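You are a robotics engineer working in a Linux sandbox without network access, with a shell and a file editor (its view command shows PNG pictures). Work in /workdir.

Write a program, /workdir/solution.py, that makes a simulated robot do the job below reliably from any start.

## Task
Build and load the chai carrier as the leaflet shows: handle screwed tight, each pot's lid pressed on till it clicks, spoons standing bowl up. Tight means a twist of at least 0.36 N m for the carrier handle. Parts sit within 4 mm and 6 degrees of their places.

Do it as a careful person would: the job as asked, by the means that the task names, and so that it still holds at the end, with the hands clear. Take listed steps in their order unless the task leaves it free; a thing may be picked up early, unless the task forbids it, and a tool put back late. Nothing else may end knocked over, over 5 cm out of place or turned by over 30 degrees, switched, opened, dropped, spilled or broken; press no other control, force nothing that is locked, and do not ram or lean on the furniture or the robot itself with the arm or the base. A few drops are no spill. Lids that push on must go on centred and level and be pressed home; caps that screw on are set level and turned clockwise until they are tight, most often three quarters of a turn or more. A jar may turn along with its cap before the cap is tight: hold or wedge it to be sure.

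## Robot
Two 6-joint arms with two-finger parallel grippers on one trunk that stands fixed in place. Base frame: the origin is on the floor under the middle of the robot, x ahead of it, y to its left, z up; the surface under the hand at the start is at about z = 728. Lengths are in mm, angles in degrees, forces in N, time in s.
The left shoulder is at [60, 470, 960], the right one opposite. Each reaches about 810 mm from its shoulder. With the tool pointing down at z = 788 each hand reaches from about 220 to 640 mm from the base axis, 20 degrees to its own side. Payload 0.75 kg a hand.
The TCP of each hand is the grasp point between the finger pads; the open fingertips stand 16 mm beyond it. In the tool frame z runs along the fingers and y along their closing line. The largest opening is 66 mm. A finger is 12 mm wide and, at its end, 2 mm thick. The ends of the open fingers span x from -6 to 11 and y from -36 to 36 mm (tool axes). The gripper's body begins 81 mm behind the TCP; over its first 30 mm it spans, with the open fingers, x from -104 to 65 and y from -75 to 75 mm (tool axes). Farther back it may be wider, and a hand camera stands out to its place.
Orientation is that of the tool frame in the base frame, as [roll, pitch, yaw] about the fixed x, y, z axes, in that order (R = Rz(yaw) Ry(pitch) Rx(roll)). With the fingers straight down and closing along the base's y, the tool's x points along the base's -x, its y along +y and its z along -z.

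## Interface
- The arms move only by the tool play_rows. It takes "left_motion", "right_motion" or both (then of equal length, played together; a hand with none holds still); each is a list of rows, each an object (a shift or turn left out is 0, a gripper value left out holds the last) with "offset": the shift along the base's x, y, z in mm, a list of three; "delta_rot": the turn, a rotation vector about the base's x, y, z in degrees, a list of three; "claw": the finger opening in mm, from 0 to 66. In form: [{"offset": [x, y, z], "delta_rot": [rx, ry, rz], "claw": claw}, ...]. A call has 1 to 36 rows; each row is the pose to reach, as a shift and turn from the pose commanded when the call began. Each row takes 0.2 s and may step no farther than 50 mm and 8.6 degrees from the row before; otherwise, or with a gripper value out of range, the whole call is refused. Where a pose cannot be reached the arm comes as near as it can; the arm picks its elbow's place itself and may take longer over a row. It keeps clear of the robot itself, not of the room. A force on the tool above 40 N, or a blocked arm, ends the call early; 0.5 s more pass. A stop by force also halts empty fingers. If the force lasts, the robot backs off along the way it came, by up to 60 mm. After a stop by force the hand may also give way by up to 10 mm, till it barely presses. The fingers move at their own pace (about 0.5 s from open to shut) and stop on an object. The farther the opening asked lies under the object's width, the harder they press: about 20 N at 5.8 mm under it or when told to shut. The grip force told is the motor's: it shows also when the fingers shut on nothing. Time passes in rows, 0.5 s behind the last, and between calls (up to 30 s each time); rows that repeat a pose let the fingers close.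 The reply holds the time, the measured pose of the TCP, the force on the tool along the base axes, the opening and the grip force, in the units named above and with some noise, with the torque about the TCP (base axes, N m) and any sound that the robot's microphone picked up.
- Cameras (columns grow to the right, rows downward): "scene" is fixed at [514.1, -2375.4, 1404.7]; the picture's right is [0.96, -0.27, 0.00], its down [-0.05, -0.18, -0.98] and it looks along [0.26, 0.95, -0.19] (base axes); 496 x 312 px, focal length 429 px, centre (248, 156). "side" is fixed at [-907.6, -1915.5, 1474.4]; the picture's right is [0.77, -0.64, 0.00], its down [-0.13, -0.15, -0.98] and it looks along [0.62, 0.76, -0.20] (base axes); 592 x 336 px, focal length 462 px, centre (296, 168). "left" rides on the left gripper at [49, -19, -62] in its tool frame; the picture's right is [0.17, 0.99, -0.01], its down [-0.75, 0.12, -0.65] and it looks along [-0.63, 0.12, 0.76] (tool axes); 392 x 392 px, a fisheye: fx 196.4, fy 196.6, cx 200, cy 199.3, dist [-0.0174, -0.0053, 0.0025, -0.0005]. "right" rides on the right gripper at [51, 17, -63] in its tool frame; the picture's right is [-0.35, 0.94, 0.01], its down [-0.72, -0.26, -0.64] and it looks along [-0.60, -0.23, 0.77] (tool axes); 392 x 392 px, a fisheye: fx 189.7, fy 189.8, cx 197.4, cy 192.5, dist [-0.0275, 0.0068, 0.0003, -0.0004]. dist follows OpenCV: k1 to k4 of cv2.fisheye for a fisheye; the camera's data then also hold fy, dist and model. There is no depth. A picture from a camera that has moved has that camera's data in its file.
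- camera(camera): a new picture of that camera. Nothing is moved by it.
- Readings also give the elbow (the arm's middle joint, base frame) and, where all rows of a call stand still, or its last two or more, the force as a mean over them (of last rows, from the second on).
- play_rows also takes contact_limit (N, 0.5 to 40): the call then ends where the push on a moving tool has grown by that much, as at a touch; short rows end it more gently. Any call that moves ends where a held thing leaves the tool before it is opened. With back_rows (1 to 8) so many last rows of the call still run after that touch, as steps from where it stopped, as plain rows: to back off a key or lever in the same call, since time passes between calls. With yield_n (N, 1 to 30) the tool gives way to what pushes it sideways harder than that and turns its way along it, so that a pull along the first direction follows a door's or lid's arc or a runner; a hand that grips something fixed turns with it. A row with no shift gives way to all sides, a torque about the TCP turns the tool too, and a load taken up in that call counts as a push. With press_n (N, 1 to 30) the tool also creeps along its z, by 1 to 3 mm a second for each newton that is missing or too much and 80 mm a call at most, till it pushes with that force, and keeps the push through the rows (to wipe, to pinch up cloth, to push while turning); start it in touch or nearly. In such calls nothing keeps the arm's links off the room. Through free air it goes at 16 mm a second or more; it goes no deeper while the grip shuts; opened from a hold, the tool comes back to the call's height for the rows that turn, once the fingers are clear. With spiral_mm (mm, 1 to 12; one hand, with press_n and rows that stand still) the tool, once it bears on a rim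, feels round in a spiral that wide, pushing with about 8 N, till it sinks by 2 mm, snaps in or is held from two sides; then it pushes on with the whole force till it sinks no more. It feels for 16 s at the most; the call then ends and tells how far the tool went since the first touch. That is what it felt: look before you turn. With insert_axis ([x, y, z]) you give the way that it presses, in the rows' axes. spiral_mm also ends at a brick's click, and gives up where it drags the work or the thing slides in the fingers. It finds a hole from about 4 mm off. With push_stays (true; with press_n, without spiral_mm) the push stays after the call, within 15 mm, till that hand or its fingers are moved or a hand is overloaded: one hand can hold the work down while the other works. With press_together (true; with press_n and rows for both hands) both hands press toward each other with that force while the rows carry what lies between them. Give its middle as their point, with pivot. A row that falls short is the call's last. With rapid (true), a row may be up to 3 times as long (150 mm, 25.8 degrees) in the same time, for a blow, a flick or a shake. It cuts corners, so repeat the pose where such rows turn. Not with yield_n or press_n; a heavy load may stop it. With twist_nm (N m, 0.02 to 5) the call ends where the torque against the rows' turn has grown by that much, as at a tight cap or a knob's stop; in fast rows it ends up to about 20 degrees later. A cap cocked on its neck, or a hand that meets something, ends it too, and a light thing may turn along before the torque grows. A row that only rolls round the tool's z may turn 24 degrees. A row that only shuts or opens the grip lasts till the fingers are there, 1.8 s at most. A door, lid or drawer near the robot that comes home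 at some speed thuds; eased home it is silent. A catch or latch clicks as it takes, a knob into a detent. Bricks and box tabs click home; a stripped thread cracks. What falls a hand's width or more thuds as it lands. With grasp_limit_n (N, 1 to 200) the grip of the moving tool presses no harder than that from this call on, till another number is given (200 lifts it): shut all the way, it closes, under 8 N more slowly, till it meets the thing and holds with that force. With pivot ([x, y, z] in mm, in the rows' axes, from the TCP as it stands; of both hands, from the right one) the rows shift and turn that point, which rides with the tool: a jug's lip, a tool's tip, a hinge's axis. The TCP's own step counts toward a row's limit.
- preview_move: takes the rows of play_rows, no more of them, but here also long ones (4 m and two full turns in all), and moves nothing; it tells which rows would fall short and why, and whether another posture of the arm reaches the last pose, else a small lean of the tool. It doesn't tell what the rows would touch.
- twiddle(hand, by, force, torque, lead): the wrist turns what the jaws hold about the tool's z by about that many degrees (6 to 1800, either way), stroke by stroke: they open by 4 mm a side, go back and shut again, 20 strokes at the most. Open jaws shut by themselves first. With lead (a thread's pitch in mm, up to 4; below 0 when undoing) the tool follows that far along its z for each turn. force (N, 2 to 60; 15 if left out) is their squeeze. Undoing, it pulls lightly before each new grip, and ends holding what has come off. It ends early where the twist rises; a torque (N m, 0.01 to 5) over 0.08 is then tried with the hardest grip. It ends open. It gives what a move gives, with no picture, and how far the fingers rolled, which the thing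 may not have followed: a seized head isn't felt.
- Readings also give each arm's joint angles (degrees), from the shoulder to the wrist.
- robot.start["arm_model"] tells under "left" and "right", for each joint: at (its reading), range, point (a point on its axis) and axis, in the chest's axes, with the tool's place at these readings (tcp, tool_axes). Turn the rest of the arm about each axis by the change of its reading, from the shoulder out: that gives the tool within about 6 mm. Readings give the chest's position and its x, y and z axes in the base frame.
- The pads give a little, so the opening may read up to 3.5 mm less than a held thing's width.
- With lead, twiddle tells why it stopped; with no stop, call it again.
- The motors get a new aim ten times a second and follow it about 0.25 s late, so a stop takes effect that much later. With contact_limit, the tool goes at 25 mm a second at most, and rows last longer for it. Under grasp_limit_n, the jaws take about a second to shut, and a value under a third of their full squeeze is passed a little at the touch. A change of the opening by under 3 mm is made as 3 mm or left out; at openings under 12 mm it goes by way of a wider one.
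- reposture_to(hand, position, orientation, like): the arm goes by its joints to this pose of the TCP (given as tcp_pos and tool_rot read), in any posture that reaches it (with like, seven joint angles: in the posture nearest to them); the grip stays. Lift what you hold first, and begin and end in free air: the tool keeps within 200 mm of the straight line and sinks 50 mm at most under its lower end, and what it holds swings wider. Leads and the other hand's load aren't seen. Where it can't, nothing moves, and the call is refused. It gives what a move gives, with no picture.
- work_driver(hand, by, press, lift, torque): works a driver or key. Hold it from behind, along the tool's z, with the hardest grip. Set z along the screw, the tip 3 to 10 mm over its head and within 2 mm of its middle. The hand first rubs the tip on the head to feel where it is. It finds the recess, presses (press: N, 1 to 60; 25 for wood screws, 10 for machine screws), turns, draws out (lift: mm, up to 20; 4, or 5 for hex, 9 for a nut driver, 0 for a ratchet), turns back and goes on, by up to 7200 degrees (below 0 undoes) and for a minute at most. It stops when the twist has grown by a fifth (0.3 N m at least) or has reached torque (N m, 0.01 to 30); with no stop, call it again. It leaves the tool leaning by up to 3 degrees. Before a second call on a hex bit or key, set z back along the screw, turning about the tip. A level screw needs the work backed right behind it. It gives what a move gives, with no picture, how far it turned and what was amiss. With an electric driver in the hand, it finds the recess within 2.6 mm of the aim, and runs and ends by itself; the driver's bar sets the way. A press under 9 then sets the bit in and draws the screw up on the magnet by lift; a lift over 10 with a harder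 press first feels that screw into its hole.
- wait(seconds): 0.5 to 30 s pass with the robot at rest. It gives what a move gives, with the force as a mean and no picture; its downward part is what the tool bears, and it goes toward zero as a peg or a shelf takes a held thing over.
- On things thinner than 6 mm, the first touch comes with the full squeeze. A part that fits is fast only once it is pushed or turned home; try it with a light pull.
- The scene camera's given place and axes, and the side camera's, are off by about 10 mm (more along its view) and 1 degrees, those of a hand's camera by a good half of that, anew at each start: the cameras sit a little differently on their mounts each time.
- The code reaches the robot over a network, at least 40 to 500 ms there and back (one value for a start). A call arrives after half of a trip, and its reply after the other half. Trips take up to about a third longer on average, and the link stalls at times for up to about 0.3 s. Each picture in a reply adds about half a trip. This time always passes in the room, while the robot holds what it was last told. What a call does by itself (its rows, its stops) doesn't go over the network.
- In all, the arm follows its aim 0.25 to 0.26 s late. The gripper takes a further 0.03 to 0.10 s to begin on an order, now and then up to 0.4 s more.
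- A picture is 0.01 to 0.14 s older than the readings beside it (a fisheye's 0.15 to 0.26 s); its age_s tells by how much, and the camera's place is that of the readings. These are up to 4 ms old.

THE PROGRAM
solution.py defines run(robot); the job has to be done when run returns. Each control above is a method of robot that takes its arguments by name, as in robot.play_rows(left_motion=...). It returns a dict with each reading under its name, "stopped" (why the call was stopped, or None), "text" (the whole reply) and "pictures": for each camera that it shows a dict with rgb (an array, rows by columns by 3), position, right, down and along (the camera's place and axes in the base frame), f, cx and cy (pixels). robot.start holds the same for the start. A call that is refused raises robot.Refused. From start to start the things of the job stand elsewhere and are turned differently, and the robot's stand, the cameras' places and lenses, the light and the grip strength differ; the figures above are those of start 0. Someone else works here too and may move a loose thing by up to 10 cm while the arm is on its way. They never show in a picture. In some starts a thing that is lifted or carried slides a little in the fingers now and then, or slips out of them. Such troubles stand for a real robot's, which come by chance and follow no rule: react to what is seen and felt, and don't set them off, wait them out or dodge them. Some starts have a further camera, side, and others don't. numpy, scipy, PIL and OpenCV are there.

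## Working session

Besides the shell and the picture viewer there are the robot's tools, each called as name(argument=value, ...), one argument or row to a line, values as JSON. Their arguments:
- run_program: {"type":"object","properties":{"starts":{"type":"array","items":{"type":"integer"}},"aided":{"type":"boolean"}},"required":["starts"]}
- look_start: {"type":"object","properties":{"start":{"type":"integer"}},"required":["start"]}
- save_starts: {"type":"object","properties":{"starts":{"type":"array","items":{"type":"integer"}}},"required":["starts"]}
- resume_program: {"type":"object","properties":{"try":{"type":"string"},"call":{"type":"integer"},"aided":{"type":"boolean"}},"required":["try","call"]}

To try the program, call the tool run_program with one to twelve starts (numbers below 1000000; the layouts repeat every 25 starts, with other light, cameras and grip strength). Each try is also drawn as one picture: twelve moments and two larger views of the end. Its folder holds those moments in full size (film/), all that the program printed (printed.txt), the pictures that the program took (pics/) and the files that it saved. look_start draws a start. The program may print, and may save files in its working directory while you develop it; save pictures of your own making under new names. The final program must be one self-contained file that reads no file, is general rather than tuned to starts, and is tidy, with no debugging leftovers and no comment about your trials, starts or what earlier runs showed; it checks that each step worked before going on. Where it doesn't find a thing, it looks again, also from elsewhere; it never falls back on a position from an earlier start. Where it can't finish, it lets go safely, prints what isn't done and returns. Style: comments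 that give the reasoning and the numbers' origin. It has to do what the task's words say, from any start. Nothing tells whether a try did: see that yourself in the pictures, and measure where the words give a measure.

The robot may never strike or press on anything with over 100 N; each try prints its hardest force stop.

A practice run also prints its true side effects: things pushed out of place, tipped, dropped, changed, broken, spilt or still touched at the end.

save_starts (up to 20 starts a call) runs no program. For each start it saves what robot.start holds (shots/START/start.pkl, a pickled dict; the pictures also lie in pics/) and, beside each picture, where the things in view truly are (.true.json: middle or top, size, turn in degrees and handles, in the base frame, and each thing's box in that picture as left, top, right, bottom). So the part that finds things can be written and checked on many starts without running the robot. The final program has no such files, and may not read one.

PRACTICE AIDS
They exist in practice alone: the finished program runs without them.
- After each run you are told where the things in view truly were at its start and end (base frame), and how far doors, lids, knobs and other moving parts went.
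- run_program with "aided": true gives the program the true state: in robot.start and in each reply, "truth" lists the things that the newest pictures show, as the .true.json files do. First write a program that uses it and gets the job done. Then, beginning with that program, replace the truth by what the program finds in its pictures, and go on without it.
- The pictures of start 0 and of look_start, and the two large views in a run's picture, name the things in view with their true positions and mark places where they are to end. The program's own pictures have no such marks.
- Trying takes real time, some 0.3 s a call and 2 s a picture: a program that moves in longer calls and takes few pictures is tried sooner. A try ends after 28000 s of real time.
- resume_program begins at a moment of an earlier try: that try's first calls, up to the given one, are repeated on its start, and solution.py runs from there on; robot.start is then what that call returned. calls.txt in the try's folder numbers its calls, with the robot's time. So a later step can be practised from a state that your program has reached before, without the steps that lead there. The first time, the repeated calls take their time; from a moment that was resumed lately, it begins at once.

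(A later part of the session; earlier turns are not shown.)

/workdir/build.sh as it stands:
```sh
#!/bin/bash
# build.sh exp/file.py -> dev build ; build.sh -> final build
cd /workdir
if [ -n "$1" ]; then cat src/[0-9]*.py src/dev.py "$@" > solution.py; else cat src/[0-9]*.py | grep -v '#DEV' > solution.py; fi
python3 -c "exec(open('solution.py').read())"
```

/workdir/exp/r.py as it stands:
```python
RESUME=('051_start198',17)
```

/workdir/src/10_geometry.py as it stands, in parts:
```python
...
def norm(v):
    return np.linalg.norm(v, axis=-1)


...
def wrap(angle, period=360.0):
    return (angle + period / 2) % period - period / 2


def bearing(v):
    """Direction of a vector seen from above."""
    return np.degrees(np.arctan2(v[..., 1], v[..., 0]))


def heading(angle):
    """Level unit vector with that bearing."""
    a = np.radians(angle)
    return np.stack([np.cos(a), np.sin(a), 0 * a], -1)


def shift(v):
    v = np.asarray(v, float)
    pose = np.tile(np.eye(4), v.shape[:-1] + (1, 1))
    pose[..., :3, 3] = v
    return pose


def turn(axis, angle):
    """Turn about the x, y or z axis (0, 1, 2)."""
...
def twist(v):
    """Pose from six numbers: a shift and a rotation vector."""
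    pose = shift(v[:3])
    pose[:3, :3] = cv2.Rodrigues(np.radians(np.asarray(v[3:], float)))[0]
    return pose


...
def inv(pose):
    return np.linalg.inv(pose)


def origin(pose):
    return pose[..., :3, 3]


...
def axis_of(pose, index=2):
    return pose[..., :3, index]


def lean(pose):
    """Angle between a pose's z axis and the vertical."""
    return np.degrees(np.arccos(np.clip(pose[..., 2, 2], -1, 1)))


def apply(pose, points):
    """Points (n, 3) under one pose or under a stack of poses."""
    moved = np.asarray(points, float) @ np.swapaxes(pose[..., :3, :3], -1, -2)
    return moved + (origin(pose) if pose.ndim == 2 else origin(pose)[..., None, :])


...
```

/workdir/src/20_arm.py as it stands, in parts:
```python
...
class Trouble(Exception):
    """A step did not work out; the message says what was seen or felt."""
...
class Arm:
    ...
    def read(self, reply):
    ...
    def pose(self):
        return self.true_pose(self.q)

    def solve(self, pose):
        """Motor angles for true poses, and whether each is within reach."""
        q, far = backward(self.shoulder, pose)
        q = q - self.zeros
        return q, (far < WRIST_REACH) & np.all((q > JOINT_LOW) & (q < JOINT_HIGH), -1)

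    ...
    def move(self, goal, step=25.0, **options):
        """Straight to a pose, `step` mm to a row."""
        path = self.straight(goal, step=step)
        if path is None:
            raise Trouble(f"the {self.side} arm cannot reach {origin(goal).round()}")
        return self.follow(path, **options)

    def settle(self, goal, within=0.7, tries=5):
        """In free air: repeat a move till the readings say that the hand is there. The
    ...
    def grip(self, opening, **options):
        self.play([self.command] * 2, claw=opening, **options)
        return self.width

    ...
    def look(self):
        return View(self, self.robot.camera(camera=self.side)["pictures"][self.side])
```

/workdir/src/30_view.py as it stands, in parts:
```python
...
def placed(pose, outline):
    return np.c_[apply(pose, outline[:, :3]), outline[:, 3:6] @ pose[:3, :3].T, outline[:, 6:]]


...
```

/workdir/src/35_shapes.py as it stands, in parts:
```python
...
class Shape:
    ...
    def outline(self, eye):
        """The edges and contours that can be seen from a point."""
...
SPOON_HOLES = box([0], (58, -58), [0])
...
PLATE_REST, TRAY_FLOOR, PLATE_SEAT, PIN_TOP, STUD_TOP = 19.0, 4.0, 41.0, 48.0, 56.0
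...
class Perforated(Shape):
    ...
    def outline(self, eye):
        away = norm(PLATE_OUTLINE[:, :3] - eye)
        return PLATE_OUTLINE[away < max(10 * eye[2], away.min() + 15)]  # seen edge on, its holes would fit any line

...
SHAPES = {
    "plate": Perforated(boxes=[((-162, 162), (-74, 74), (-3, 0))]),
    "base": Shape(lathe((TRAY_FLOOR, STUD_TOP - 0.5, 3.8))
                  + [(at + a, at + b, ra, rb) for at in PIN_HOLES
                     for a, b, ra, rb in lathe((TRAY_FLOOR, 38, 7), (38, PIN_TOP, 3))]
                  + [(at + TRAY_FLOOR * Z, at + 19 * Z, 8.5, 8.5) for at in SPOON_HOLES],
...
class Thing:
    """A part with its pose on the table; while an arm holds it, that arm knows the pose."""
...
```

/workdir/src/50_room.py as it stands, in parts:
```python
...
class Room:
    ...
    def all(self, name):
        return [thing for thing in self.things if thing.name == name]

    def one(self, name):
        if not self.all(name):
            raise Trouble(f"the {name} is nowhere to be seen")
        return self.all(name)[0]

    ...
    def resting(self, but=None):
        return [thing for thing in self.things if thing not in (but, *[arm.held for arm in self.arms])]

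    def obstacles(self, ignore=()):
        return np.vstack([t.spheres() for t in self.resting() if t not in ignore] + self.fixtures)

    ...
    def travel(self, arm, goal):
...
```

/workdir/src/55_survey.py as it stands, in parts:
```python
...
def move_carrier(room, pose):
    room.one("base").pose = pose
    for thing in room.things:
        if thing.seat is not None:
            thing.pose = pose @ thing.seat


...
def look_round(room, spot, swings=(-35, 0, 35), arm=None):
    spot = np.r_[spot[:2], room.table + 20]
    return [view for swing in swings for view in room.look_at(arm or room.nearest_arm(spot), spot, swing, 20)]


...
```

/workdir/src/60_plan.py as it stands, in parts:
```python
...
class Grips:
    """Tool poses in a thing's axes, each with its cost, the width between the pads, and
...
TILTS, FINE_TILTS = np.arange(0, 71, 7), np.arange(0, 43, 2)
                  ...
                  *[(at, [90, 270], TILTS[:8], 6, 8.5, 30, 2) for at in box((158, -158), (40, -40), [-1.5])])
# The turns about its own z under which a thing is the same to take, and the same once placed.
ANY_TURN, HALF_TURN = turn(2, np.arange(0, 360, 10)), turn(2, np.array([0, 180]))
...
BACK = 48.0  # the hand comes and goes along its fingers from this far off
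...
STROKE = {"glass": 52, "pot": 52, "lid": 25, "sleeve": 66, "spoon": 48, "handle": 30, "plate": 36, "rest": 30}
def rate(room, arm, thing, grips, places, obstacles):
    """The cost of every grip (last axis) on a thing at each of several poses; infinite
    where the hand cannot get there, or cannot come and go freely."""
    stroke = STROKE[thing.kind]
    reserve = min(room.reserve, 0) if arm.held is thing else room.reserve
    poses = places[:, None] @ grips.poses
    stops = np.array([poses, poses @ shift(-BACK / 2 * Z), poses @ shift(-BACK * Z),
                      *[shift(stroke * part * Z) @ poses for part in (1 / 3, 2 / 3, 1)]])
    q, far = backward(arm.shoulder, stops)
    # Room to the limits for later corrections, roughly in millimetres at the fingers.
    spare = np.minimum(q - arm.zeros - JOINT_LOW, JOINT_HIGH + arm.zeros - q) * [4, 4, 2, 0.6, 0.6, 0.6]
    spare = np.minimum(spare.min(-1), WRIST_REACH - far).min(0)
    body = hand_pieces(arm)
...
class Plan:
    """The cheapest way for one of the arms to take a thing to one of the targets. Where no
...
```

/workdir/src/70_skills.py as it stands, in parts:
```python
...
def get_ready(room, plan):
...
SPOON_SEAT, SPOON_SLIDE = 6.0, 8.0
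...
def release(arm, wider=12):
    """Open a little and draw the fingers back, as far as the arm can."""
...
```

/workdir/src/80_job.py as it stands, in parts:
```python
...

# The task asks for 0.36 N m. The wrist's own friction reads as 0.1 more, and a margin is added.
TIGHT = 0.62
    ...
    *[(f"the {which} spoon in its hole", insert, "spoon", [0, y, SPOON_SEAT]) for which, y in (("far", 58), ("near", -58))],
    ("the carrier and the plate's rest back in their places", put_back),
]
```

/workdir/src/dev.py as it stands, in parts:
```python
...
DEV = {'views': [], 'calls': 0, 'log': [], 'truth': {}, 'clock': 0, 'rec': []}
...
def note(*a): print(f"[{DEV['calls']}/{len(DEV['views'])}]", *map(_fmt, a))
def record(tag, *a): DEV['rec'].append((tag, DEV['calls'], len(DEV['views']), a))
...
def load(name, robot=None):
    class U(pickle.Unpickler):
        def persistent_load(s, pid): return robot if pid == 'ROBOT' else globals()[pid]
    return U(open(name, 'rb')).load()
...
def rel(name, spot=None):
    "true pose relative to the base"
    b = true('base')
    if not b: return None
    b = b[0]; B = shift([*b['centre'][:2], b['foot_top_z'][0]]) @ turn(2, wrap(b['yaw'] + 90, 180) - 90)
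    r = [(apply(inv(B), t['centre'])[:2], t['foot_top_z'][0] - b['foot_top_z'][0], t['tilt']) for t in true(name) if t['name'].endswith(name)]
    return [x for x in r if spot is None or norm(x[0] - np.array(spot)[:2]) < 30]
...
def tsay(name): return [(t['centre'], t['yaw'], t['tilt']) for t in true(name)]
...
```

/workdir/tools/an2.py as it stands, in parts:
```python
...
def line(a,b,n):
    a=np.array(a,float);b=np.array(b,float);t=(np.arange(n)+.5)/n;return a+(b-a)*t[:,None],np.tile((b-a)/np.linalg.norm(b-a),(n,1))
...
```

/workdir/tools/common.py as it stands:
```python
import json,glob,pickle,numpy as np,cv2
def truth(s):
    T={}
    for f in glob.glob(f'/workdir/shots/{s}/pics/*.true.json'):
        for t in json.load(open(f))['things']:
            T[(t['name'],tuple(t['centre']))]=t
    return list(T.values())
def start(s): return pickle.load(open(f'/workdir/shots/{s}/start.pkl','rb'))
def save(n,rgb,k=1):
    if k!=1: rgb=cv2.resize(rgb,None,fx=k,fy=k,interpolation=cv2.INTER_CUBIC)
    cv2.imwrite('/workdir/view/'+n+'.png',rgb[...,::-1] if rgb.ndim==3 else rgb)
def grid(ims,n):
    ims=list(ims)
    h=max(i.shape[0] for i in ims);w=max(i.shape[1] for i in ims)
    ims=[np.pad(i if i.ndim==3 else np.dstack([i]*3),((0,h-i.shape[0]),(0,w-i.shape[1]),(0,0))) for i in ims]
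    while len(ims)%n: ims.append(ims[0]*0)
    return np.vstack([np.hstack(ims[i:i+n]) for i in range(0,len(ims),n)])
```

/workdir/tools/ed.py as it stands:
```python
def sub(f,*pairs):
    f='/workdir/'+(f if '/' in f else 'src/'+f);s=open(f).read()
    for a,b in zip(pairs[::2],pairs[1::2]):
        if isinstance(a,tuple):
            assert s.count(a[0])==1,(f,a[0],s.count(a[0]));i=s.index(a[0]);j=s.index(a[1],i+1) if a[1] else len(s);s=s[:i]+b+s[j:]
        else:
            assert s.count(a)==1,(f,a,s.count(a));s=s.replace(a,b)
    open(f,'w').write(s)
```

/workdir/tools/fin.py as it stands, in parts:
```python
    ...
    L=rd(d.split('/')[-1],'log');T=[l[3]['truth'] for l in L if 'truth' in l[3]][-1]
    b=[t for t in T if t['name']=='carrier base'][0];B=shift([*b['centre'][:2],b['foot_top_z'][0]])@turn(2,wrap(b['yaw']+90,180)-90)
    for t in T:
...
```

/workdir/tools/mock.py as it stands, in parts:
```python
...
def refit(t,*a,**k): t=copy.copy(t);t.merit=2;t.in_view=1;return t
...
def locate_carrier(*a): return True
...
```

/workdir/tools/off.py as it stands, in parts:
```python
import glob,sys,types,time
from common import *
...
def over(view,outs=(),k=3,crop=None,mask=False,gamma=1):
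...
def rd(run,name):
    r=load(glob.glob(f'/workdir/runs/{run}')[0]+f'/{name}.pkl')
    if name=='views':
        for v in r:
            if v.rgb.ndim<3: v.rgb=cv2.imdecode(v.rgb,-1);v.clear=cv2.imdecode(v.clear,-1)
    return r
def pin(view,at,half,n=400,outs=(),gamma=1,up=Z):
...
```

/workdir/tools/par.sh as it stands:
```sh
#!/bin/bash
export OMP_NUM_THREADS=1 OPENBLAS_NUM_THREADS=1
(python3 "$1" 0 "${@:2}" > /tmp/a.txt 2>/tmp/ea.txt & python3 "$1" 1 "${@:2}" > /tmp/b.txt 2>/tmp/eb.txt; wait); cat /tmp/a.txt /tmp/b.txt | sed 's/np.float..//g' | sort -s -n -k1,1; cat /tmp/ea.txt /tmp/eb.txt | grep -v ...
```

```bash
cd /workdir/tools && cat > x.py <<'E'
exec(open('off.py').read())
STROKE['spoon']=3
seen=set();runs=[]
for d in sorted(glob.glob('/workdir/runs/0[45]*/ck_18.pkl'),reverse=True):
    run=d.split('/')[-2];s=int(run.split('start')[1])
    _,room=rd(run,'ck_18');key=(s%25,*np.round(origin(room.homes['base'])[:2]/45))
    if key in seen: continue
    seen.add(key);runs.append((key,run,room))
G=Grips((104*Z,np.arange(0,180,10),np.arange(0,92,7),9,8,34,0),(109*Z,np.arange(0,180,10),np.arange(42,92,7),12,8,26,1))
for key,run,room in sorted(runs,key=lambda r:r[0])[int(sys.argv[1])::2]:
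    for t in room.things: t.shape=SHAPES[t.kind]
    out=[];H=room.homes['base']
    sp=sorted(room.all('spoon'),key=lambda t:-origin(t.seat)[1])[0]
    for short in (4,18,30):
        move_carrier(room,H@shift(-short*Y))
        p=Plan(room,sp,sp.pose[None],grips=Grips((104*Z,np.arange(0,360,10),np.arange(0,92,7),9,8,34,0),(109*Z,np.arange(0,360,10),np.arange(42,92,7),12,8,26,1)),later=room.obstacles([sp]))
        out.append(f"{p.arm.side[0]} {p.cost:.1f} t{180-lean(sp.pose@p.grip):.0f} a{bearing(axis_of(sp.pose@p.grip)):.0f} o{p.opening:.0f}")
    print(key[0],run[-3:],origin(H)[:2].round(),apply(inv(H),origin(room.homes['rest']))[:2].round(),*out,sep=' | ',flush=True)
E
./par.sh x.py
```

```text
0 | 200 | [553.  27.] | [  62. -203.] | r 4.3 t56 a59 o26 | r 3.3 t49 a69 o34 | r 2.7 t49 a69 o34
1 | 201 | [563. -42.] | [ -19. -185.] | r 6.3 t56 a76 o26 | r 5.3 t56 a86 o26 | r 4.0 t56 a86 o34
2 | 227 | [528. -23.] | [  -4. -200.] | r 2.7 t49 a80 o34 | r 2.6 t49 a80 o34 | r 2.4 t42 a90 o34
2 | 402 | [ 594. -478.] | [  -5. -200.] | r 1.7 t42 a66 o34 | r 1.6 t42 a76 o34 | r 1.5 t42 a76 o34
2 | 377 | [527. 479.] | [  -6. -200.] | l 1.0 t14 a-121 o34 | l 0.8 t14 a-121 o34 | l 0.7 t14 a-121 o34
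2 | 177 | [564.  35.] | [  -5. -199.] | l 4.8 t56 a-71 o26 | l 4.3 t49 a-81 o34 | l 3.2 t49 a-81 o34
3 | 203 | [550.  62.] | [  53. -178.] | r 6.4 t63 a65 o26 | r 6.3 t63 a65 o26 | r 6.3 t63 a65 o26
4 | 204 | [546.  14.] | [  15. -177.] | l 3.1 t49 a-73 o34 | l 2.8 t49 a-73 o34 | l 2.7 t49 a-73 o34
5 | 205 | [558. -32.] | [ -23. -177.] | r 4.3 t49 a69 o34 | r 3.1 t49 a79 o34 | r 2.6 t49 a79 o34
6 | 181 | [532.  28.] | [  59. -175.] | l 2.7 t49 a-80 o34 | l 2.4 t49 a-80 o34 | l 2.4 t49 a-80 o34
7 | 207 | [ 481. -114.] | [ -11. -175.] | r 1.0 t28 a101 o34 | r 0.9 t28 a101 o34 | r 0.9 t28 a101 o34
8 | 208 | [544. -40.] | [  31. -182.] | r 3.1 t49 a81 o34 | r 2.6 t49 a81 o34 | r 2.6 t49 a81 o34
9 | 209 | [549. -24.] | [ -20. -194.] | r 3.2 t49 a77 o34 | r 2.6 t49 a77 o34 | r 2.5 t49 a77 o34
9 | 159 | [597. -78.] | [ -26. -191.] | r 6.8 t56 a77 o26 | r 5.1 t49 a77 o26 | r 4.0 t49 a77 o26
10 | 210 | [538. 103.] | [ -21. -189.] | l 1.7 t42 a-89 o34 | l 1.5 t35 a-89 o34 | l 1.3 t35 a-89 o34
11 | 211 | [557.  22.] | [  -8. -175.] | l inf t0 a-72 o34 | r 5.7 t56 a78 o26 | r 4.6 t56 a78 o26
12 | 187 | [548.  11.] | [ -17. -195.] | l 2.9 t49 a-70 o34 | l 2.8 t49 a-70 o34 | l 2.8 t49 a-70 o34
13 | 188 | [509.  28.] | [ -16. -195.] | r 4.1 t56 a82 o26 | r 3.7 t49 a82 o26 | r 3.5 t49 a82 o26
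14 | 189 | [569.   1.] | [ -46. -191.] | l 2.4 t49 a-63 o34 | l 2.4 t42 a-63 o34 | l 2.0 t42 a-63 o34
15 | 165 | [567. -22.] | [  -5. -178.] | l 4.5 t56 a-61 o34 | r 4.1 t56 a79 o34 | r 3.4 t56 a79 o34
15 | 190 | [570. -26.] | [  -8. -178.] | l 6.6 t56 a-62 o26 | l 6.0 t56 a-72 o26 | l 4.7 t56 a-72 o26
16 | 191 | [551. 135.] | [  22. -220.] | l 5.2 t56 a-96 o34 | l 4.5 t56 a-96 o34 | l 4.2 t49 a-106 o34
17 | 192 | [560.  45.] | [  38. -181.] | l 4.6 t56 a-73 o26 | l 3.8 t49 a-83 o34 | l 3.0 t49 a-83 o34
18 | 168 | [581.  33.] | [  20. -214.] | l 4.3 t56 a-65 o34 | l 3.7 t49 a-75 o34 | l 2.8 t49 a-75 o34
18 | 193 | [595. -65.] | [  19. -212.] | l inf t0 a-54 o34 | r 5.0 t56 a76 o34 | r 4.3 t56 a76 o34
19 | 194 | [552.   5.] | [   0. -204.] | r 4.8 t56 a75 o26 | r 4.2 t56 a75 o26 | r 4.0 t49 a75 o26
20 | 195 | [ 585. -103.] | [  38. -190.] | r 3.9 t49 a79 o34 | r 2.8 t49 a79 o34 | r 2.6 t49 a79 o34
21 | 171 | [602.  50.] | [   9. -195.] | l inf t0 a60 o34 | l inf t0 a60 o34 | l inf t0 a60 o34
22 | 822 | [600.  33.] | [  17. -180.] | l inf t0 a111 o34 | l inf t0 a111 o34 | l inf t0 a111 o34
23 | 198 | [ 611. -113.] | [ -17. -181.] | r 4.6 t56 a73 o34 | r 3.8 t56 a73 o34 | r 3.7 t56 a73 o34
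23 | 248 | [ 560. -112.] | [ -16. -181.] | r 2.6 t49 a83 o34 | r 2.5 t49 a83 o34 | r 2.2 t42 a93 o34
24 | 199 | [571. -19.] | [  22. -201.] | r 4.0 t56 a69 o34 | r 3.9 t56 a69 o34 | r 3.3 t49 a79 o34
24 | 174 | [567. -23.] | [  17. -199.] | r 4.0 t56 a68 o34 | r 3.9 t56 a68 o34 | r 3.2 t49 a78 o34
```

```bash
cd /workdir && cp -r src src_bak_060 && cd tools && cat > e.py <<'E'
from ed import *
sub('80_job.py',
'''# The task asks for 0.36 N m.''',
'''def bowl_offset(room, spoon, view):
    """How far the bowl of a spoon in the carrier stands off the upright through its socket."""
    if not locate_carrier(room, [view], origin(spoon.seat) + 35 * Z):
        raise Trouble("the carrier is not where it was")
    foot = origin(spoon.pose)
    found = max((refit(Thing("spoon", shift(foot) @ twist(np.r_[0, 0, 0, tilt]) @ turn(2, yaw)), [view],
                       room.resting(spoon), (1, 1, 0.5, 2, 2, 20), foot, (4, 3, 2, 2))
                 for tilt in (0 * Z, *(4 * heading(np.arange(0, 360, 60)))) for yaw in range(0, 180, 45)),
                key=lambda found: found.merit)
    off = (apply(found.pose, BOWL * Z) - foot) * [1, 1, 0]
    note('BOWL', found.merit, found.in_view, off @ room.one("base").pose[:3, :3], bearing(axis_of(found.pose, 0)), rel('spoon', origin(spoon.seat)), tsay('spoon'))  #DEV
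    record('bowl', view.index, found.pose, room.one("base").pose, origin(spoon.seat))  #DEV
    if found.merit < 1:
        raise Trouble("the spoon's bowl is not seen")
    spoon.pose = shift(foot) @ turn(2, bearing(axis_of(found.pose, 0)))
    spoon.seat = inv(room.one("base").pose) @ spoon.pose
    return off


def right_spoon(room, spot):
    spoon = min(room.all("spoon"), key=lambda spoon: norm(origin(spoon.seat) - spot))
    for _ in range(5):
        plan = Plan(room, spoon, spoon.pose[None], later=room.obstacles([spoon]), grips=BOWL_GRIPS)
        note('PLAN', plan.arm.side, plan.cost, 180 - lean(spoon.pose @ plan.grip), plan.opening)  #DEV
        get_ready(room, plan)
        arm, hand = plan.arm, spoon.seat @ plan.grip
        room.travel(arm, arm.solve(room.one("base").pose @ hand @ shift(-BACK * Z))[0])
        off = bowl_offset(room, spoon, arm.look())
        if norm(off) < 3.5:
            return
        upright = room.one("base").pose @ hand
        goal = shift(off) @ upright
        arm.settle(goal @ shift(-30 * Z), within=1.5)
        arm.move(goal, step=8)
        arm.settle(goal, within=1.2, tries=2)
        note('before', origin(arm.pose) - origin(goal), rel('spoon', spot))  #DEV
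        arm.grip(0)
        note('pinched', arm.width, origin(arm.pose) - origin(goal), rel('spoon', spot))  #DEV
        arm.settle(upright, within=0.8)
        note('moved', arm.width, origin(arm.pose) - origin(upright), rel('spoon', spot))  #DEV
        arm.grip(plan.opening)
        note('opened', arm.width, origin(arm.pose) - origin(upright), rel('spoon', spot))  #DEV
        release(arm, 0)
    raise Trouble("the spoon does not stay upright")


# The task asks for 0.36 N m.''',
'''    ("the carrier and the plate's rest back in their places", put_back),
''','''    ("the carrier and the plate's rest back in their places", put_back),
    *[(f"the {which} spoon upright", right_spoon, [0, y, SPOON_SEAT]) for which, y in (("far", 58), ("near", -58))],
''')
sub('60_plan.py','''# The turns about its own z''','''# In the carrier, only a spoon's bowl stands out over the glasses.
BOWL = 102
BOWL_GRIPS = Grips((104 * Z, np.arange(0, 360, 10), TILTS, 9, 7, 34, 0), (109 * Z, np.arange(0, 360, 10), TILTS[6:], 12, 7, 26, 1))
# The turns about its own z''',
'''    stroke = STROKE[thing.kind]
''','''    stroke = STROKE[thing.kind] * (grips is not BOWL_GRIPS)
''')
E
python3 e.py && cd .. && echo "RESUME=('060_start198',18)" > exp/r.py && ./build.sh exp/r.py && grep CHECKPOINT runs/060_start198/printed.txt; tail -2 runs/060_start198/calls.txt; cat p.sh
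```

```text
[999/12] CHECKPOINT 18 clock 1691.8
1003 1704.2 s play_rows
1004 1704.9 s play_rows
#!/bin/bash
d=/workdir/runs/$1; [ -d $d ] || d=$(ls -d /workdir/runs/$1* | head -1)
cat $d/printed.txt | cut -c1-${2:-220} | grep -v -e '^ *$' -e '[~^]\{3\}' | tr -s ' ' | sed 's,array,,g'
```

resume_program(
  try="060_start198",
  call=999,
  aided=true,
)

```text
start 198: the program ran to its end; ended at 1775 s after 57 calls; force stops 0; side effects: none; picture: runs/061_start198/film.png
truly, at the start (base frame, mm): carrier base middle [614.0, -110.0, 762.0], turned -87.0 degrees; spacer sleeve middle [498.0, -388.0, 751.0], turned -103.0 degrees; ring plate middle [433.0, -106.0, 751.0], turned 89.0 degrees; cutting glass middle [427.0, 105.0, 776.0], turned 78.0 degrees; cutting glass middle [371.0, 162.0, 776.0], turned -96.0 degrees; cutting glass middle [640.0, 108.0, 776.0], turned -9.0 degrees; cutting glass middle [511.0, 232.0, 776.0], turned 89.0 degrees; cutting glass middle [662.0, -324.0, 776.0], turned 0.0 degrees; cutting glass middle [478.0, -513.0, 776.0], turned -65.0 degrees; white sugar pot middle [656.0, 184.0, 769.0], turned 63.0 degrees; green fennel pot middle [523.0, 93.0, 769.0], turned 87.0 degrees; stirring spoon middle [404.0, -386.0, 800.0], turned -7.0 degrees; stirring spoon middle [407.0, -432.0, 800.0], turned 166.0 degrees; carrier handle middle [338.0, -348.0, 741.0], turned 144.0 degrees; white pot lid middle [765.0, -414.0, 747.0], turned 117.0 degrees; green pot lid middle [580.0, -447.0, 747.0], turned -40.0 degrees
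truly, at the end (base frame, mm): carrier base middle [614.0, -107.0, 762.0], turned -88.0 degrees; spacer sleeve middle [614.0, -107.0, 755.0], turned -21.0 degrees; ring plate middle [614.0, -107.0, 774.0], turned 92.0 degrees; cutting glass middle [571.0, -60.0, 781.0], turned 31.0 degrees; cutting glass middle [647.0, 24.0, 781.0], turned -15.0 degrees; cutting glass middle [650.0, -56.0, 781.0], turned -6.0 degrees; cutting glass middle [568.0, 22.0, 781.0], turned 68.0 degrees; cutting glass middle [574.0, -160.0, 781.0], turned -18.0 degrees; cutting glass middle [654.0, -156.0, 781.0], turned -164.0 degrees; white sugar pot middle [659.0, -233.0, 774.0], turned -5.0 degrees; green fennel pot middle [579.0, -238.0, 774.0], turned 143.0 degrees; stirring spoon middle [674.0, -102.0, 799.0], turned 151.0 degrees; stirring spoon middle [557.0, -111.0, 799.0], turned -171.0 degrees; carrier handle middle [614.0, -107.0, 846.0], turned -158.0 degrees; white pot lid middle [659.0, -233.0, 813.0], turned -121.0 degrees; green pot lid middle [579.0, -238.0, 813.0], turned 8.0 degrees
```

```bash
cd /workdir && ./p.sh 061 200; cd tools; cat > x.py <<'E'
exec(open('off.py').read())
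run=sys.argv[1]+'*';V=rd(run,'views');R=[r[3] for r in rd(run,'rec') if r[0]=='bowl']
ims=[]
for i,pose,B,seat in R[:6]:
    v=V[i];o=placed(pose,SHAPES['spoon'].outline(apply(inv(pose),v.eye)))
    ims+=[cv2.resize(over(v),(330,330)),pin(v,apply(B,seat+75*Z),45,330,[o],.7)]
save('a',grid(ims,4))
E
python3 x.py 061; cp x.py bowls.py
```

```text
[999/0] PLAN right 4.81 56.0 34.0
[1006/1] carrier 0.72 203 [ 0.5 0.8 -0.4 -0.2 -0.1 -0.2]
[1006/1] BOWL 1.27 0.57 [ 4.6 -4.2 0. ] 142.97 [(([ 1.9, 56. ]), 4.0, 3)] [([670.0, -109.0, 799.0], 155.0, 3), ([559.0, -115.0, 799.0], -174.0, 3)]
[1008/1] before [-0.5 -0.5 -2.2] [(([ 1.9, 56. ]), 4.0, 3)]
[1009/1] pinched 22.1 [-0.2 -0.6 -2.2] [(([ 1.9, 56. ]), 4.0, 2)]
[1011/1] moved 21.6 [-0.4 0.3 -1.2] [(([-1. , 58.1]), 5.0, 2)]
[1012/1] opened 33.6 [ 0. 0.8 -0.3] [(([-1.8, 61.2]), 4.0, 5)]
[1014/1] PLAN right 5.02 56.0 26.0
[1017/2] carrier 0.75 201 [ 0.1 -0.3 -0.4 -0.2 -0.1 -0.1]
[1017/2] BOWL 1.46 0.56 [2.3 2.1 0. ] -13.89 [(([-1.8, 61.2]), 4.0, 5)] [([674.0, -105.0, 799.0], 151.0, 5), ([558.0, -115.0, 799.0], -174.0, 4)]
[1017/2] CHECKPOINT 19 clock 1722.5
[1017/2] PLAN right 0.66 21.0 34.0
[1021/3] carrier 0.68 279 [-0.2 -0.5 -0.3 -0.1 -0.1 0.3]
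[1021/3] BOWL 1.53 0.55 [ 2.4 -4.5 0. ] -12.04 [(([ 2.1, -55.2]), 4.0, 4)] [([674.0, -105.0, 799.0], 151.0, 5), ([558.0, -115.0, 799.0], -174.0, 4)]
[1023/3] before [ 0.1 -0.1 -0.6] [(([ 2.1, -55.2]), 4.0, 4)]
[1024/3] pinched 4.3 [ 1.2 0.5 -0.1] [(([ -0.9, -55. ]), 4.0, 3)]
[1029/3] moved 4.3 [-1.2 0. -0.1] [(([ -1.8, -54. ]), 4.0, 5)]
[1030/3] opened 34.3 [ 1.8 -1.5 -1.4] [(([ -1.8, -54. ]), 4.0, 5)]
[1032/3] PLAN right 0.65 21.0 34.0
[1035/4] carrier 0.71 274 [-0.1 0.3 -0.5 -0.2 -0.1 0. ]
[1035/4] BOWL 1.6 0.56 [-3.9 3.4 0. ] 4.44 [(([ -1.8, -54. ]), 4.0, 5)] [([674.0, -105.0, 799.0], 151.0, 5), ([559.0, -111.0, 799.0], -163.0, 5)]
[1041/4] before [-0.3 1. 0.7] [(([ -1.8, -54. ]), 4.0, 5)]
[1042/4] pinched 4.3 [ 1.9 -0.3 1.1] [(([ -0.9, -55. ]), 4.0, 4)]
[1047/4] moved 4.3 [ 1. -0.7 1.1] [(([ 2. , -57.1]), 4.0, 1)]
[1048/4] opened 34.3 [ 0.4 -0.3 -1.4] [(([ 2. , -57.1]), 4.0, 1)]
[1050/4] PLAN right 0.65 21.0 34.0
[1053/5] carrier 0.7 283 [-2.3 0.9 -0.5 -0.3 0.1 -0.2]
[1053/5] BOWL 1.48 0.56 [0.8 0.8 0. ] 6.37 [(([ 2. , -57.1]), 4.0, 1)] [([674.0, -102.0, 799.0], 151.0, 5), ([557.0, -111.0, 799.0], -171.0, 1)]
[1053/5] CHECKPOINT 20 clock 1767.3
The carrier is built and loaded.
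real 72 MB 131 cpu 4
```

View /workdir/view/a.png

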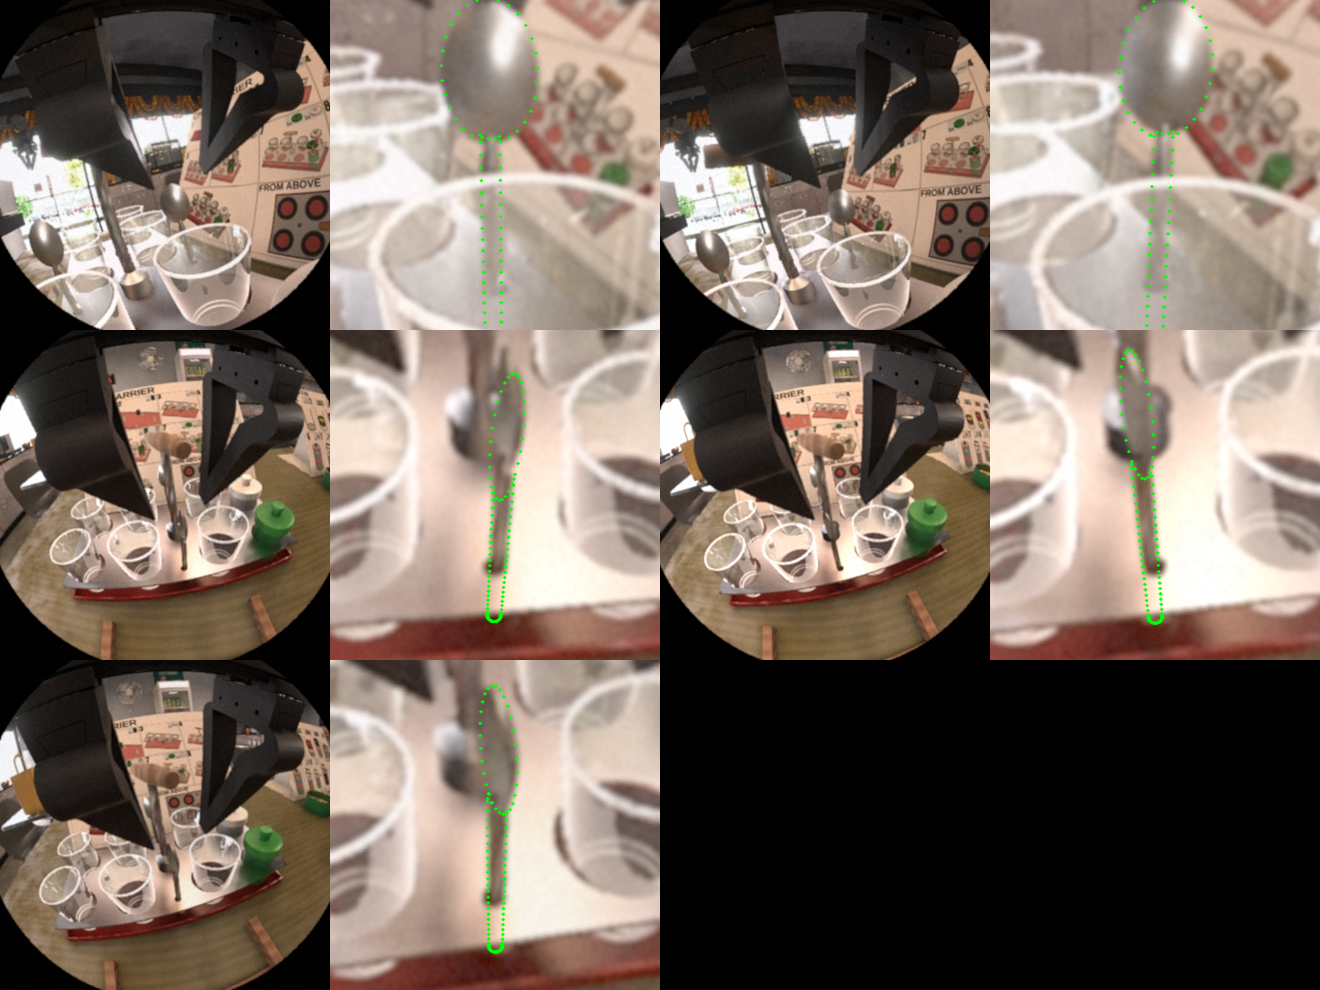

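```bash
cd /workdir/tools; cat > x.py <<'E'
exec(open('off.py').read())
rows=[]
for d in sorted(glob.glob(f'/workdir/runs/0[45]*')):
    if not os.path.exists(d+'/printed.txt') or 'built and loaded' not in open(d+'/printed.txt').read(): continue
    L=rd(d.split('/')[-1],'log');TT=[l[3]['truth'] for l in L if 'truth' in l[3]]
    P={}
    # average over the distinct states during the push, which dithers the rounding
    last=None
    for T in TT[::-1]:
        b=[t for t in T if t['name']=='carrier base'];sp=[t for t in T if 'spoon' in t['name']]
        if not b or b[0]['centre']==last: continue
        b=b[0];last=b['centre'];B=shift([*b['centre'][:2],b['foot_top_z'][0]])@turn(2,wrap(b['yaw']+90,180)-90)
        for t in sp:
            p=apply(inv(B),t['centre']);k=int(p[1]<0);e=(p-SPOON_HOLES[k])[:2]
            if norm(e)<12: P.setdefault(k,[]).append([*e,t['tilt']])
        if len(P.get(0,[]))>2: break
    for k,p in P.items():
        p=np.array(p);p=p[norm(p[:,:2]-p[0,:2])<2.5];rows.append([k,*p.mean(0)])
r=np.array(rows);np.save('/tmp/sp.npy',r)
import matplotlib;matplotlib.use('Agg');import matplotlib.pyplot as plt
f,a=plt.subplots(1,2,figsize=(11,5))
for k in (0,1):
    s=r[r[:,0]==k];c=a[k].scatter(s[:,1],s[:,2],c=s[:,3],cmap='jet',vmin=0,vmax=6);a[k].set_aspect(1);a[k].add_patch(plt.Circle((0,0),4,fill=False));a[k].set_xlim(-7,7);a[k].set_ylim(-7,7)
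f.colorbar(c);f.savefig('/workdir/view/a.png',dpi=80)
E
python3 x.py 2>&1 | tail -3
```

```text
    if not os.path.exists(d+'/printed.txt') or 'built and loaded' not in open(d+'/printed.txt').read(): continue
           ^^
NameError: name 'os' is not defined. Did you forget to import 'os'?
```

```bash
cd /workdir/tools; sed -i 's/^import glob,sys,types,time/import glob,sys,types,time,os/' off.py; python3 x.py 2>&1 | tail -3
```

```text
    import matplotlib;matplotlib.use('Agg');import matplotlib.pyplot as plt
    ^^^^^^^^^^^^^^^^^
ModuleNotFoundError: No module named 'matplotlib'
```

View /workdir/view/a.png

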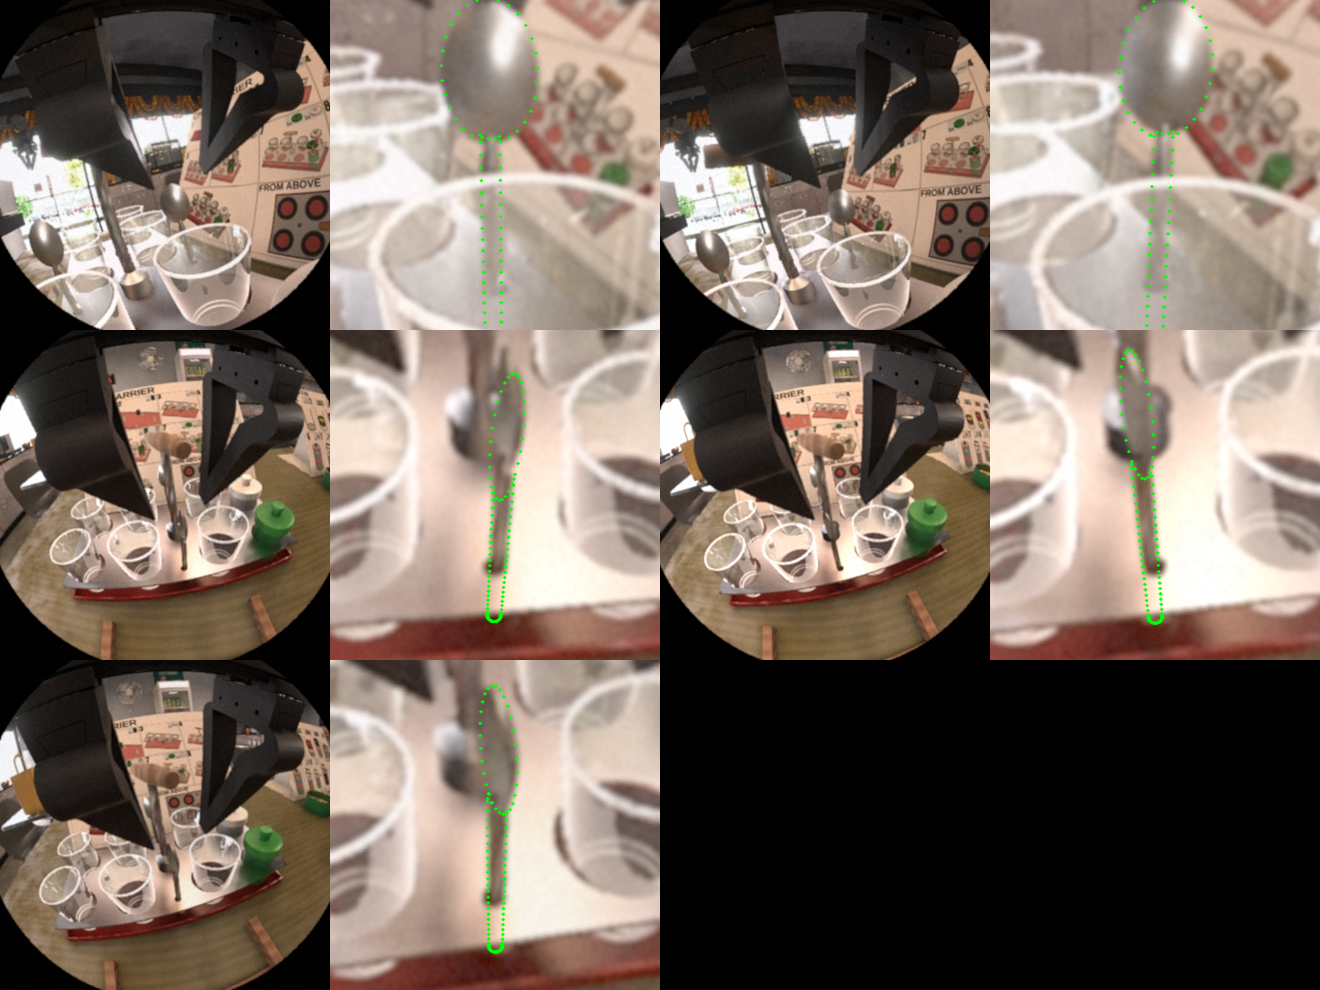

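```bash
cd /workdir/tools; cat > y.py <<'E'
import numpy as np,cv2
r=np.load('/tmp/sp.npy');im=np.full((450,900,3),255,np.uint8);k=30
for s in (0,1):
    c=np.array([225+450*s,225]);cv2.circle(im,tuple(c),4*k,(0,0,0),1);cv2.line(im,(c[0]-200,225),(c[0]+200,225),(200,)*3);cv2.line(im,(c[0],0),(c[0],450),(200,)*3)
    for _,x,y,t in r[r[:,0]==s]: cv2.putText(im,str(int(round(t))),(int(c[0]+k*x-4),int(c[1]-k*y+4)),0,.45,[(0,0,0),(0,0,0),(255,0,0),(0,150,0),(0,150,200),(0,0,255),(255,0,255)][int(round(t))],1)
cv2.imwrite('/workdir/view/a.png',im);print(len(r))
E
python3 y.py
```

```text
120
```

View /workdir/view/a.png

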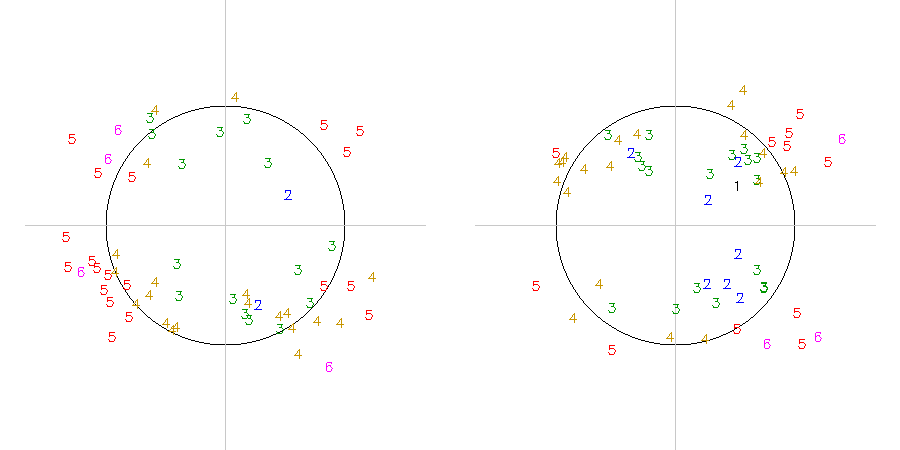

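```bash
cd /workdir; sed -n 45,100p src/30_view.py
```

```text
class View:
    """A picture of a hand camera with the place that it was taken from."""

    def __init__(self, arm, picture):
        self.arm, self.rgb, self.opening = arm, np.asarray(picture["rgb"]), arm.width
        self.focal = np.array([picture["f"], picture["fy"]])
        self.centre = np.array([picture["cx"], picture["cy"]]) + CENTRE_SHIFT
        self.bend = np.r_[np.asarray(picture["dist"])[::-1], 1.0]
        self.q = backward(arm.nominal, told_pose(picture) @ inv(arm.told_mount))[0]
        self.place()

    def place(self):
        """Work out the camera's pose, and which pixels show the room and not the hand."""
        self.tool = self.arm.true_pose(self.q)
        self.pose = self.tool @ self.arm.mount
        grid = np.stack(np.meshgrid(*map(np.arange, self.rgb.shape[1::-1])), -1)
        radius = norm(grid - self.centre)
        if self.arm.lens_radius is None:  # beyond the lens's circle the picture is black
            lit = blur(self.rgb.max(2), 1.5) > 30
            self.arm.lens_radius = np.percentile(radius[lit], 99.8) - 5
        ahead = self.rays(grid) @ axis_of(self.tool) > -0.08  # the gripper's body is behind
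        self.clear = np.uint8((radius < self.arm.lens_radius) & ahead)
        for piece in finger_pieces(self.opening, FINGER_SEEN):
            self.clear &= 1 - self.cover(apply(self.tool, piece))

    @property
    def eye(self):
        return origin(self.pose)

    def tone(self):
        """The picture on a scale on which contrast depends little on the light."""
        return np.log(blur(self.rgb, 0.6) + 60)

    def project(self, points):
        p = (points - self.eye) @ self.pose[:3, :3]
        off = norm(p[..., :2]) + 1e-9
        angle = np.arctan2(off, p[..., 2])
        bent = angle * np.polyval(self.bend, np.minimum(angle**2, 2.4))
        return p[..., :2] * (bent / off)[..., None] * self.focal + self.centre

    def rays(self, pixels):
        flat = (pixels - self.centre) / self.focal
        angle = bent = norm(flat) + 1e-9
        for _ in range(4):
            angle = bent / np.polyval(self.bend, np.minimum(angle**2, 2.4))
        local = np.concatenate([flat * (np.sin(angle) / bent)[..., None], np.cos(angle)[..., None]], -1)
        return local @ self.pose[:3, :3].T

    def cover(self, corners, margin=2):
        """Mask of the pixels that a convex body with these corners hides."""
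        a, b = np.triu_indices(len(corners), 1)  # straight edges bulge in a fisheye
        pixels = self.project(np.vstack([corners, (corners[a] + corners[b]) / 2]))
        mask = np.zeros(self.rgb.shape[:2], np.uint8)
        hull = cv2.convexHull(np.int32(pixels.round()))
        cv2.fillConvexPoly(mask, hull, 1)
```

```bash
cd /workdir/tools && cat > e.py <<'E'
from ed import *
sub('80_job.py',
('def bowl_offset(','    off = (apply'),
'''def bowl_offset(room, spoon, views):
    """How far the bowl of a spoon in the carrier stands off the upright through its socket.
    Each camera's place is taken from the plate in its picture."""
    base, hole = room.one("base"), origin(spoon.seat) + (PLATE_SEAT - SPOON_SEAT) * Z
    cameras = {view: inv(base.pose) @ view.pose for view in views if locate_carrier(room, [view], hole)}
    for view, pose in cameras.items():
        view.pose = base.pose @ pose
    foot = origin(spoon.pose)
    found = max((refit(Thing("spoon", shift(foot) @ twist(np.r_[0, 0, 0, tilt]) @ turn(2, yaw)), list(cameras),
                       room.resting(spoon), (1, 1, 0.5, 2, 2, 20), foot, (4, 3, 2, 2))
                 for tilt in (0 * Z, *(4 * heading(np.arange(0, 360, 60)))) for yaw in range(0, 180, 45)),
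                key=lambda found: found.merit)
''',
"record('bowl', view.index, found.pose,","record('bowl', [(v.index, v.pose) for v in cameras], found.pose,",
"note('BOWL', found.merit,","note('BOWL', len(views), len(cameras), found.merit,",
'''        room.travel(arm, arm.solve(room.one("base").pose @ hand @ shift(-BACK * Z))[0])
        off = bowl_offset(room, spoon, arm.look())
        if norm(off) < 3.5:
''','''        views = look_round(room, spoon.middle, arm=arm)
        room.travel(arm, arm.solve(room.one("base").pose @ hand @ shift(-BACK * Z))[0])
        off = bowl_offset(room, spoon, views + [arm.look()])
        if norm(off) < DEV.get('lim', 5):
''')
E
python3 e.py && cd .. && echo "RESUME=('060_start198',18);DEV['lim']=0;TRIES=1
_a=attempt
def attempt(*a): _a(*a); return True" > exp/r.py && ./build.sh exp/r.py
cat > tools/bowls.py <<'E'
exec(open('off.py').read())
run=sys.argv[1]+'*';V=rd(run,'views');R=[r[3] for r in rd(run,'rec') if r[0]=='bowl']
ims=[]
for vs,pose,B,seat in [R[int(k)] for k in sys.argv[2:]]:
    for i,P in (vs+vs[-1:]*4)[:4]:
        v=V[i];v.pose=P;o=placed(pose,SHAPES['spoon'].outline(apply(inv(pose),v.eye)))
        ims+=[pin(v,apply(B,seat+80*Z),45,280,[o],.7)]
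save('a',grid(ims,4))
E
```

```text
(no output)
```

resume_program(
  try="060_start198",
  call=999,
  aided=true,
)

```text
start 198: the program ran to its end; ended at 2005 s after 209 calls; force stops 0; side effects: none; picture: runs/062_start198/film.png
truly, at the start (base frame, mm): carrier base middle [614.0, -110.0, 762.0], turned -87.0 degrees; spacer sleeve middle [498.0, -388.0, 751.0], turned -103.0 degrees; ring plate middle [433.0, -106.0, 751.0], turned 89.0 degrees; cutting glass middle [427.0, 105.0, 776.0], turned 78.0 degrees; cutting glass middle [371.0, 162.0, 776.0], turned -96.0 degrees; cutting glass middle [640.0, 108.0, 776.0], turned -9.0 degrees; cutting glass middle [511.0, 232.0, 776.0], turned 89.0 degrees; cutting glass middle [662.0, -324.0, 776.0], turned 0.0 degrees; cutting glass middle [478.0, -513.0, 776.0], turned -65.0 degrees; white sugar pot middle [656.0, 184.0, 769.0], turned 63.0 degrees; green fennel pot middle [523.0, 93.0, 769.0], turned 87.0 degrees; stirring spoon middle [404.0, -386.0, 800.0], turned -7.0 degrees; stirring spoon middle [407.0, -432.0, 800.0], turned 166.0 degrees; carrier handle middle [338.0, -348.0, 741.0], turned 144.0 degrees; white pot lid middle [765.0, -414.0, 747.0], turned 117.0 degrees; green pot lid middle [580.0, -447.0, 747.0], turned -40.0 degrees
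truly, at the end (base frame, mm): carrier base middle [614.0, -110.0, 762.0], turned -87.0 degrees; spacer sleeve middle [614.0, -110.0, 755.0], turned -20.0 degrees; ring plate middle [614.0, -109.0, 774.0], turned 93.0 degrees; cutting glass middle [570.0, -62.0, 781.0], turned 32.0 degrees; cutting glass middle [645.0, 22.0, 781.0], turned -13.0 degrees; cutting glass middle [650.0, -58.0, 781.0], turned -6.0 degrees; cutting glass middle [566.0, 18.0, 781.0], turned 70.0 degrees; cutting glass middle [574.0, -161.0, 781.0], turned -18.0 degrees; cutting glass middle [654.0, -158.0, 781.0], turned -164.0 degrees; white sugar pot middle [659.0, -234.0, 774.0], turned -4.0 degrees; green fennel pot middle [579.0, -240.0, 774.0], turned 144.0 degrees; stirring spoon middle [555.0, -116.0, 799.0], turned -175.0 degrees; carrier handle middle [614.0, -110.0, 846.0], turned -158.0 degrees; white pot lid middle [659.0, -234.0, 813.0], turned -121.0 degrees; green pot lid middle [579.0, -240.0, 813.0], turned 8.0 degrees; spoon block middle [402.0, -378.0, 752.0], turned -84.0 degrees
```

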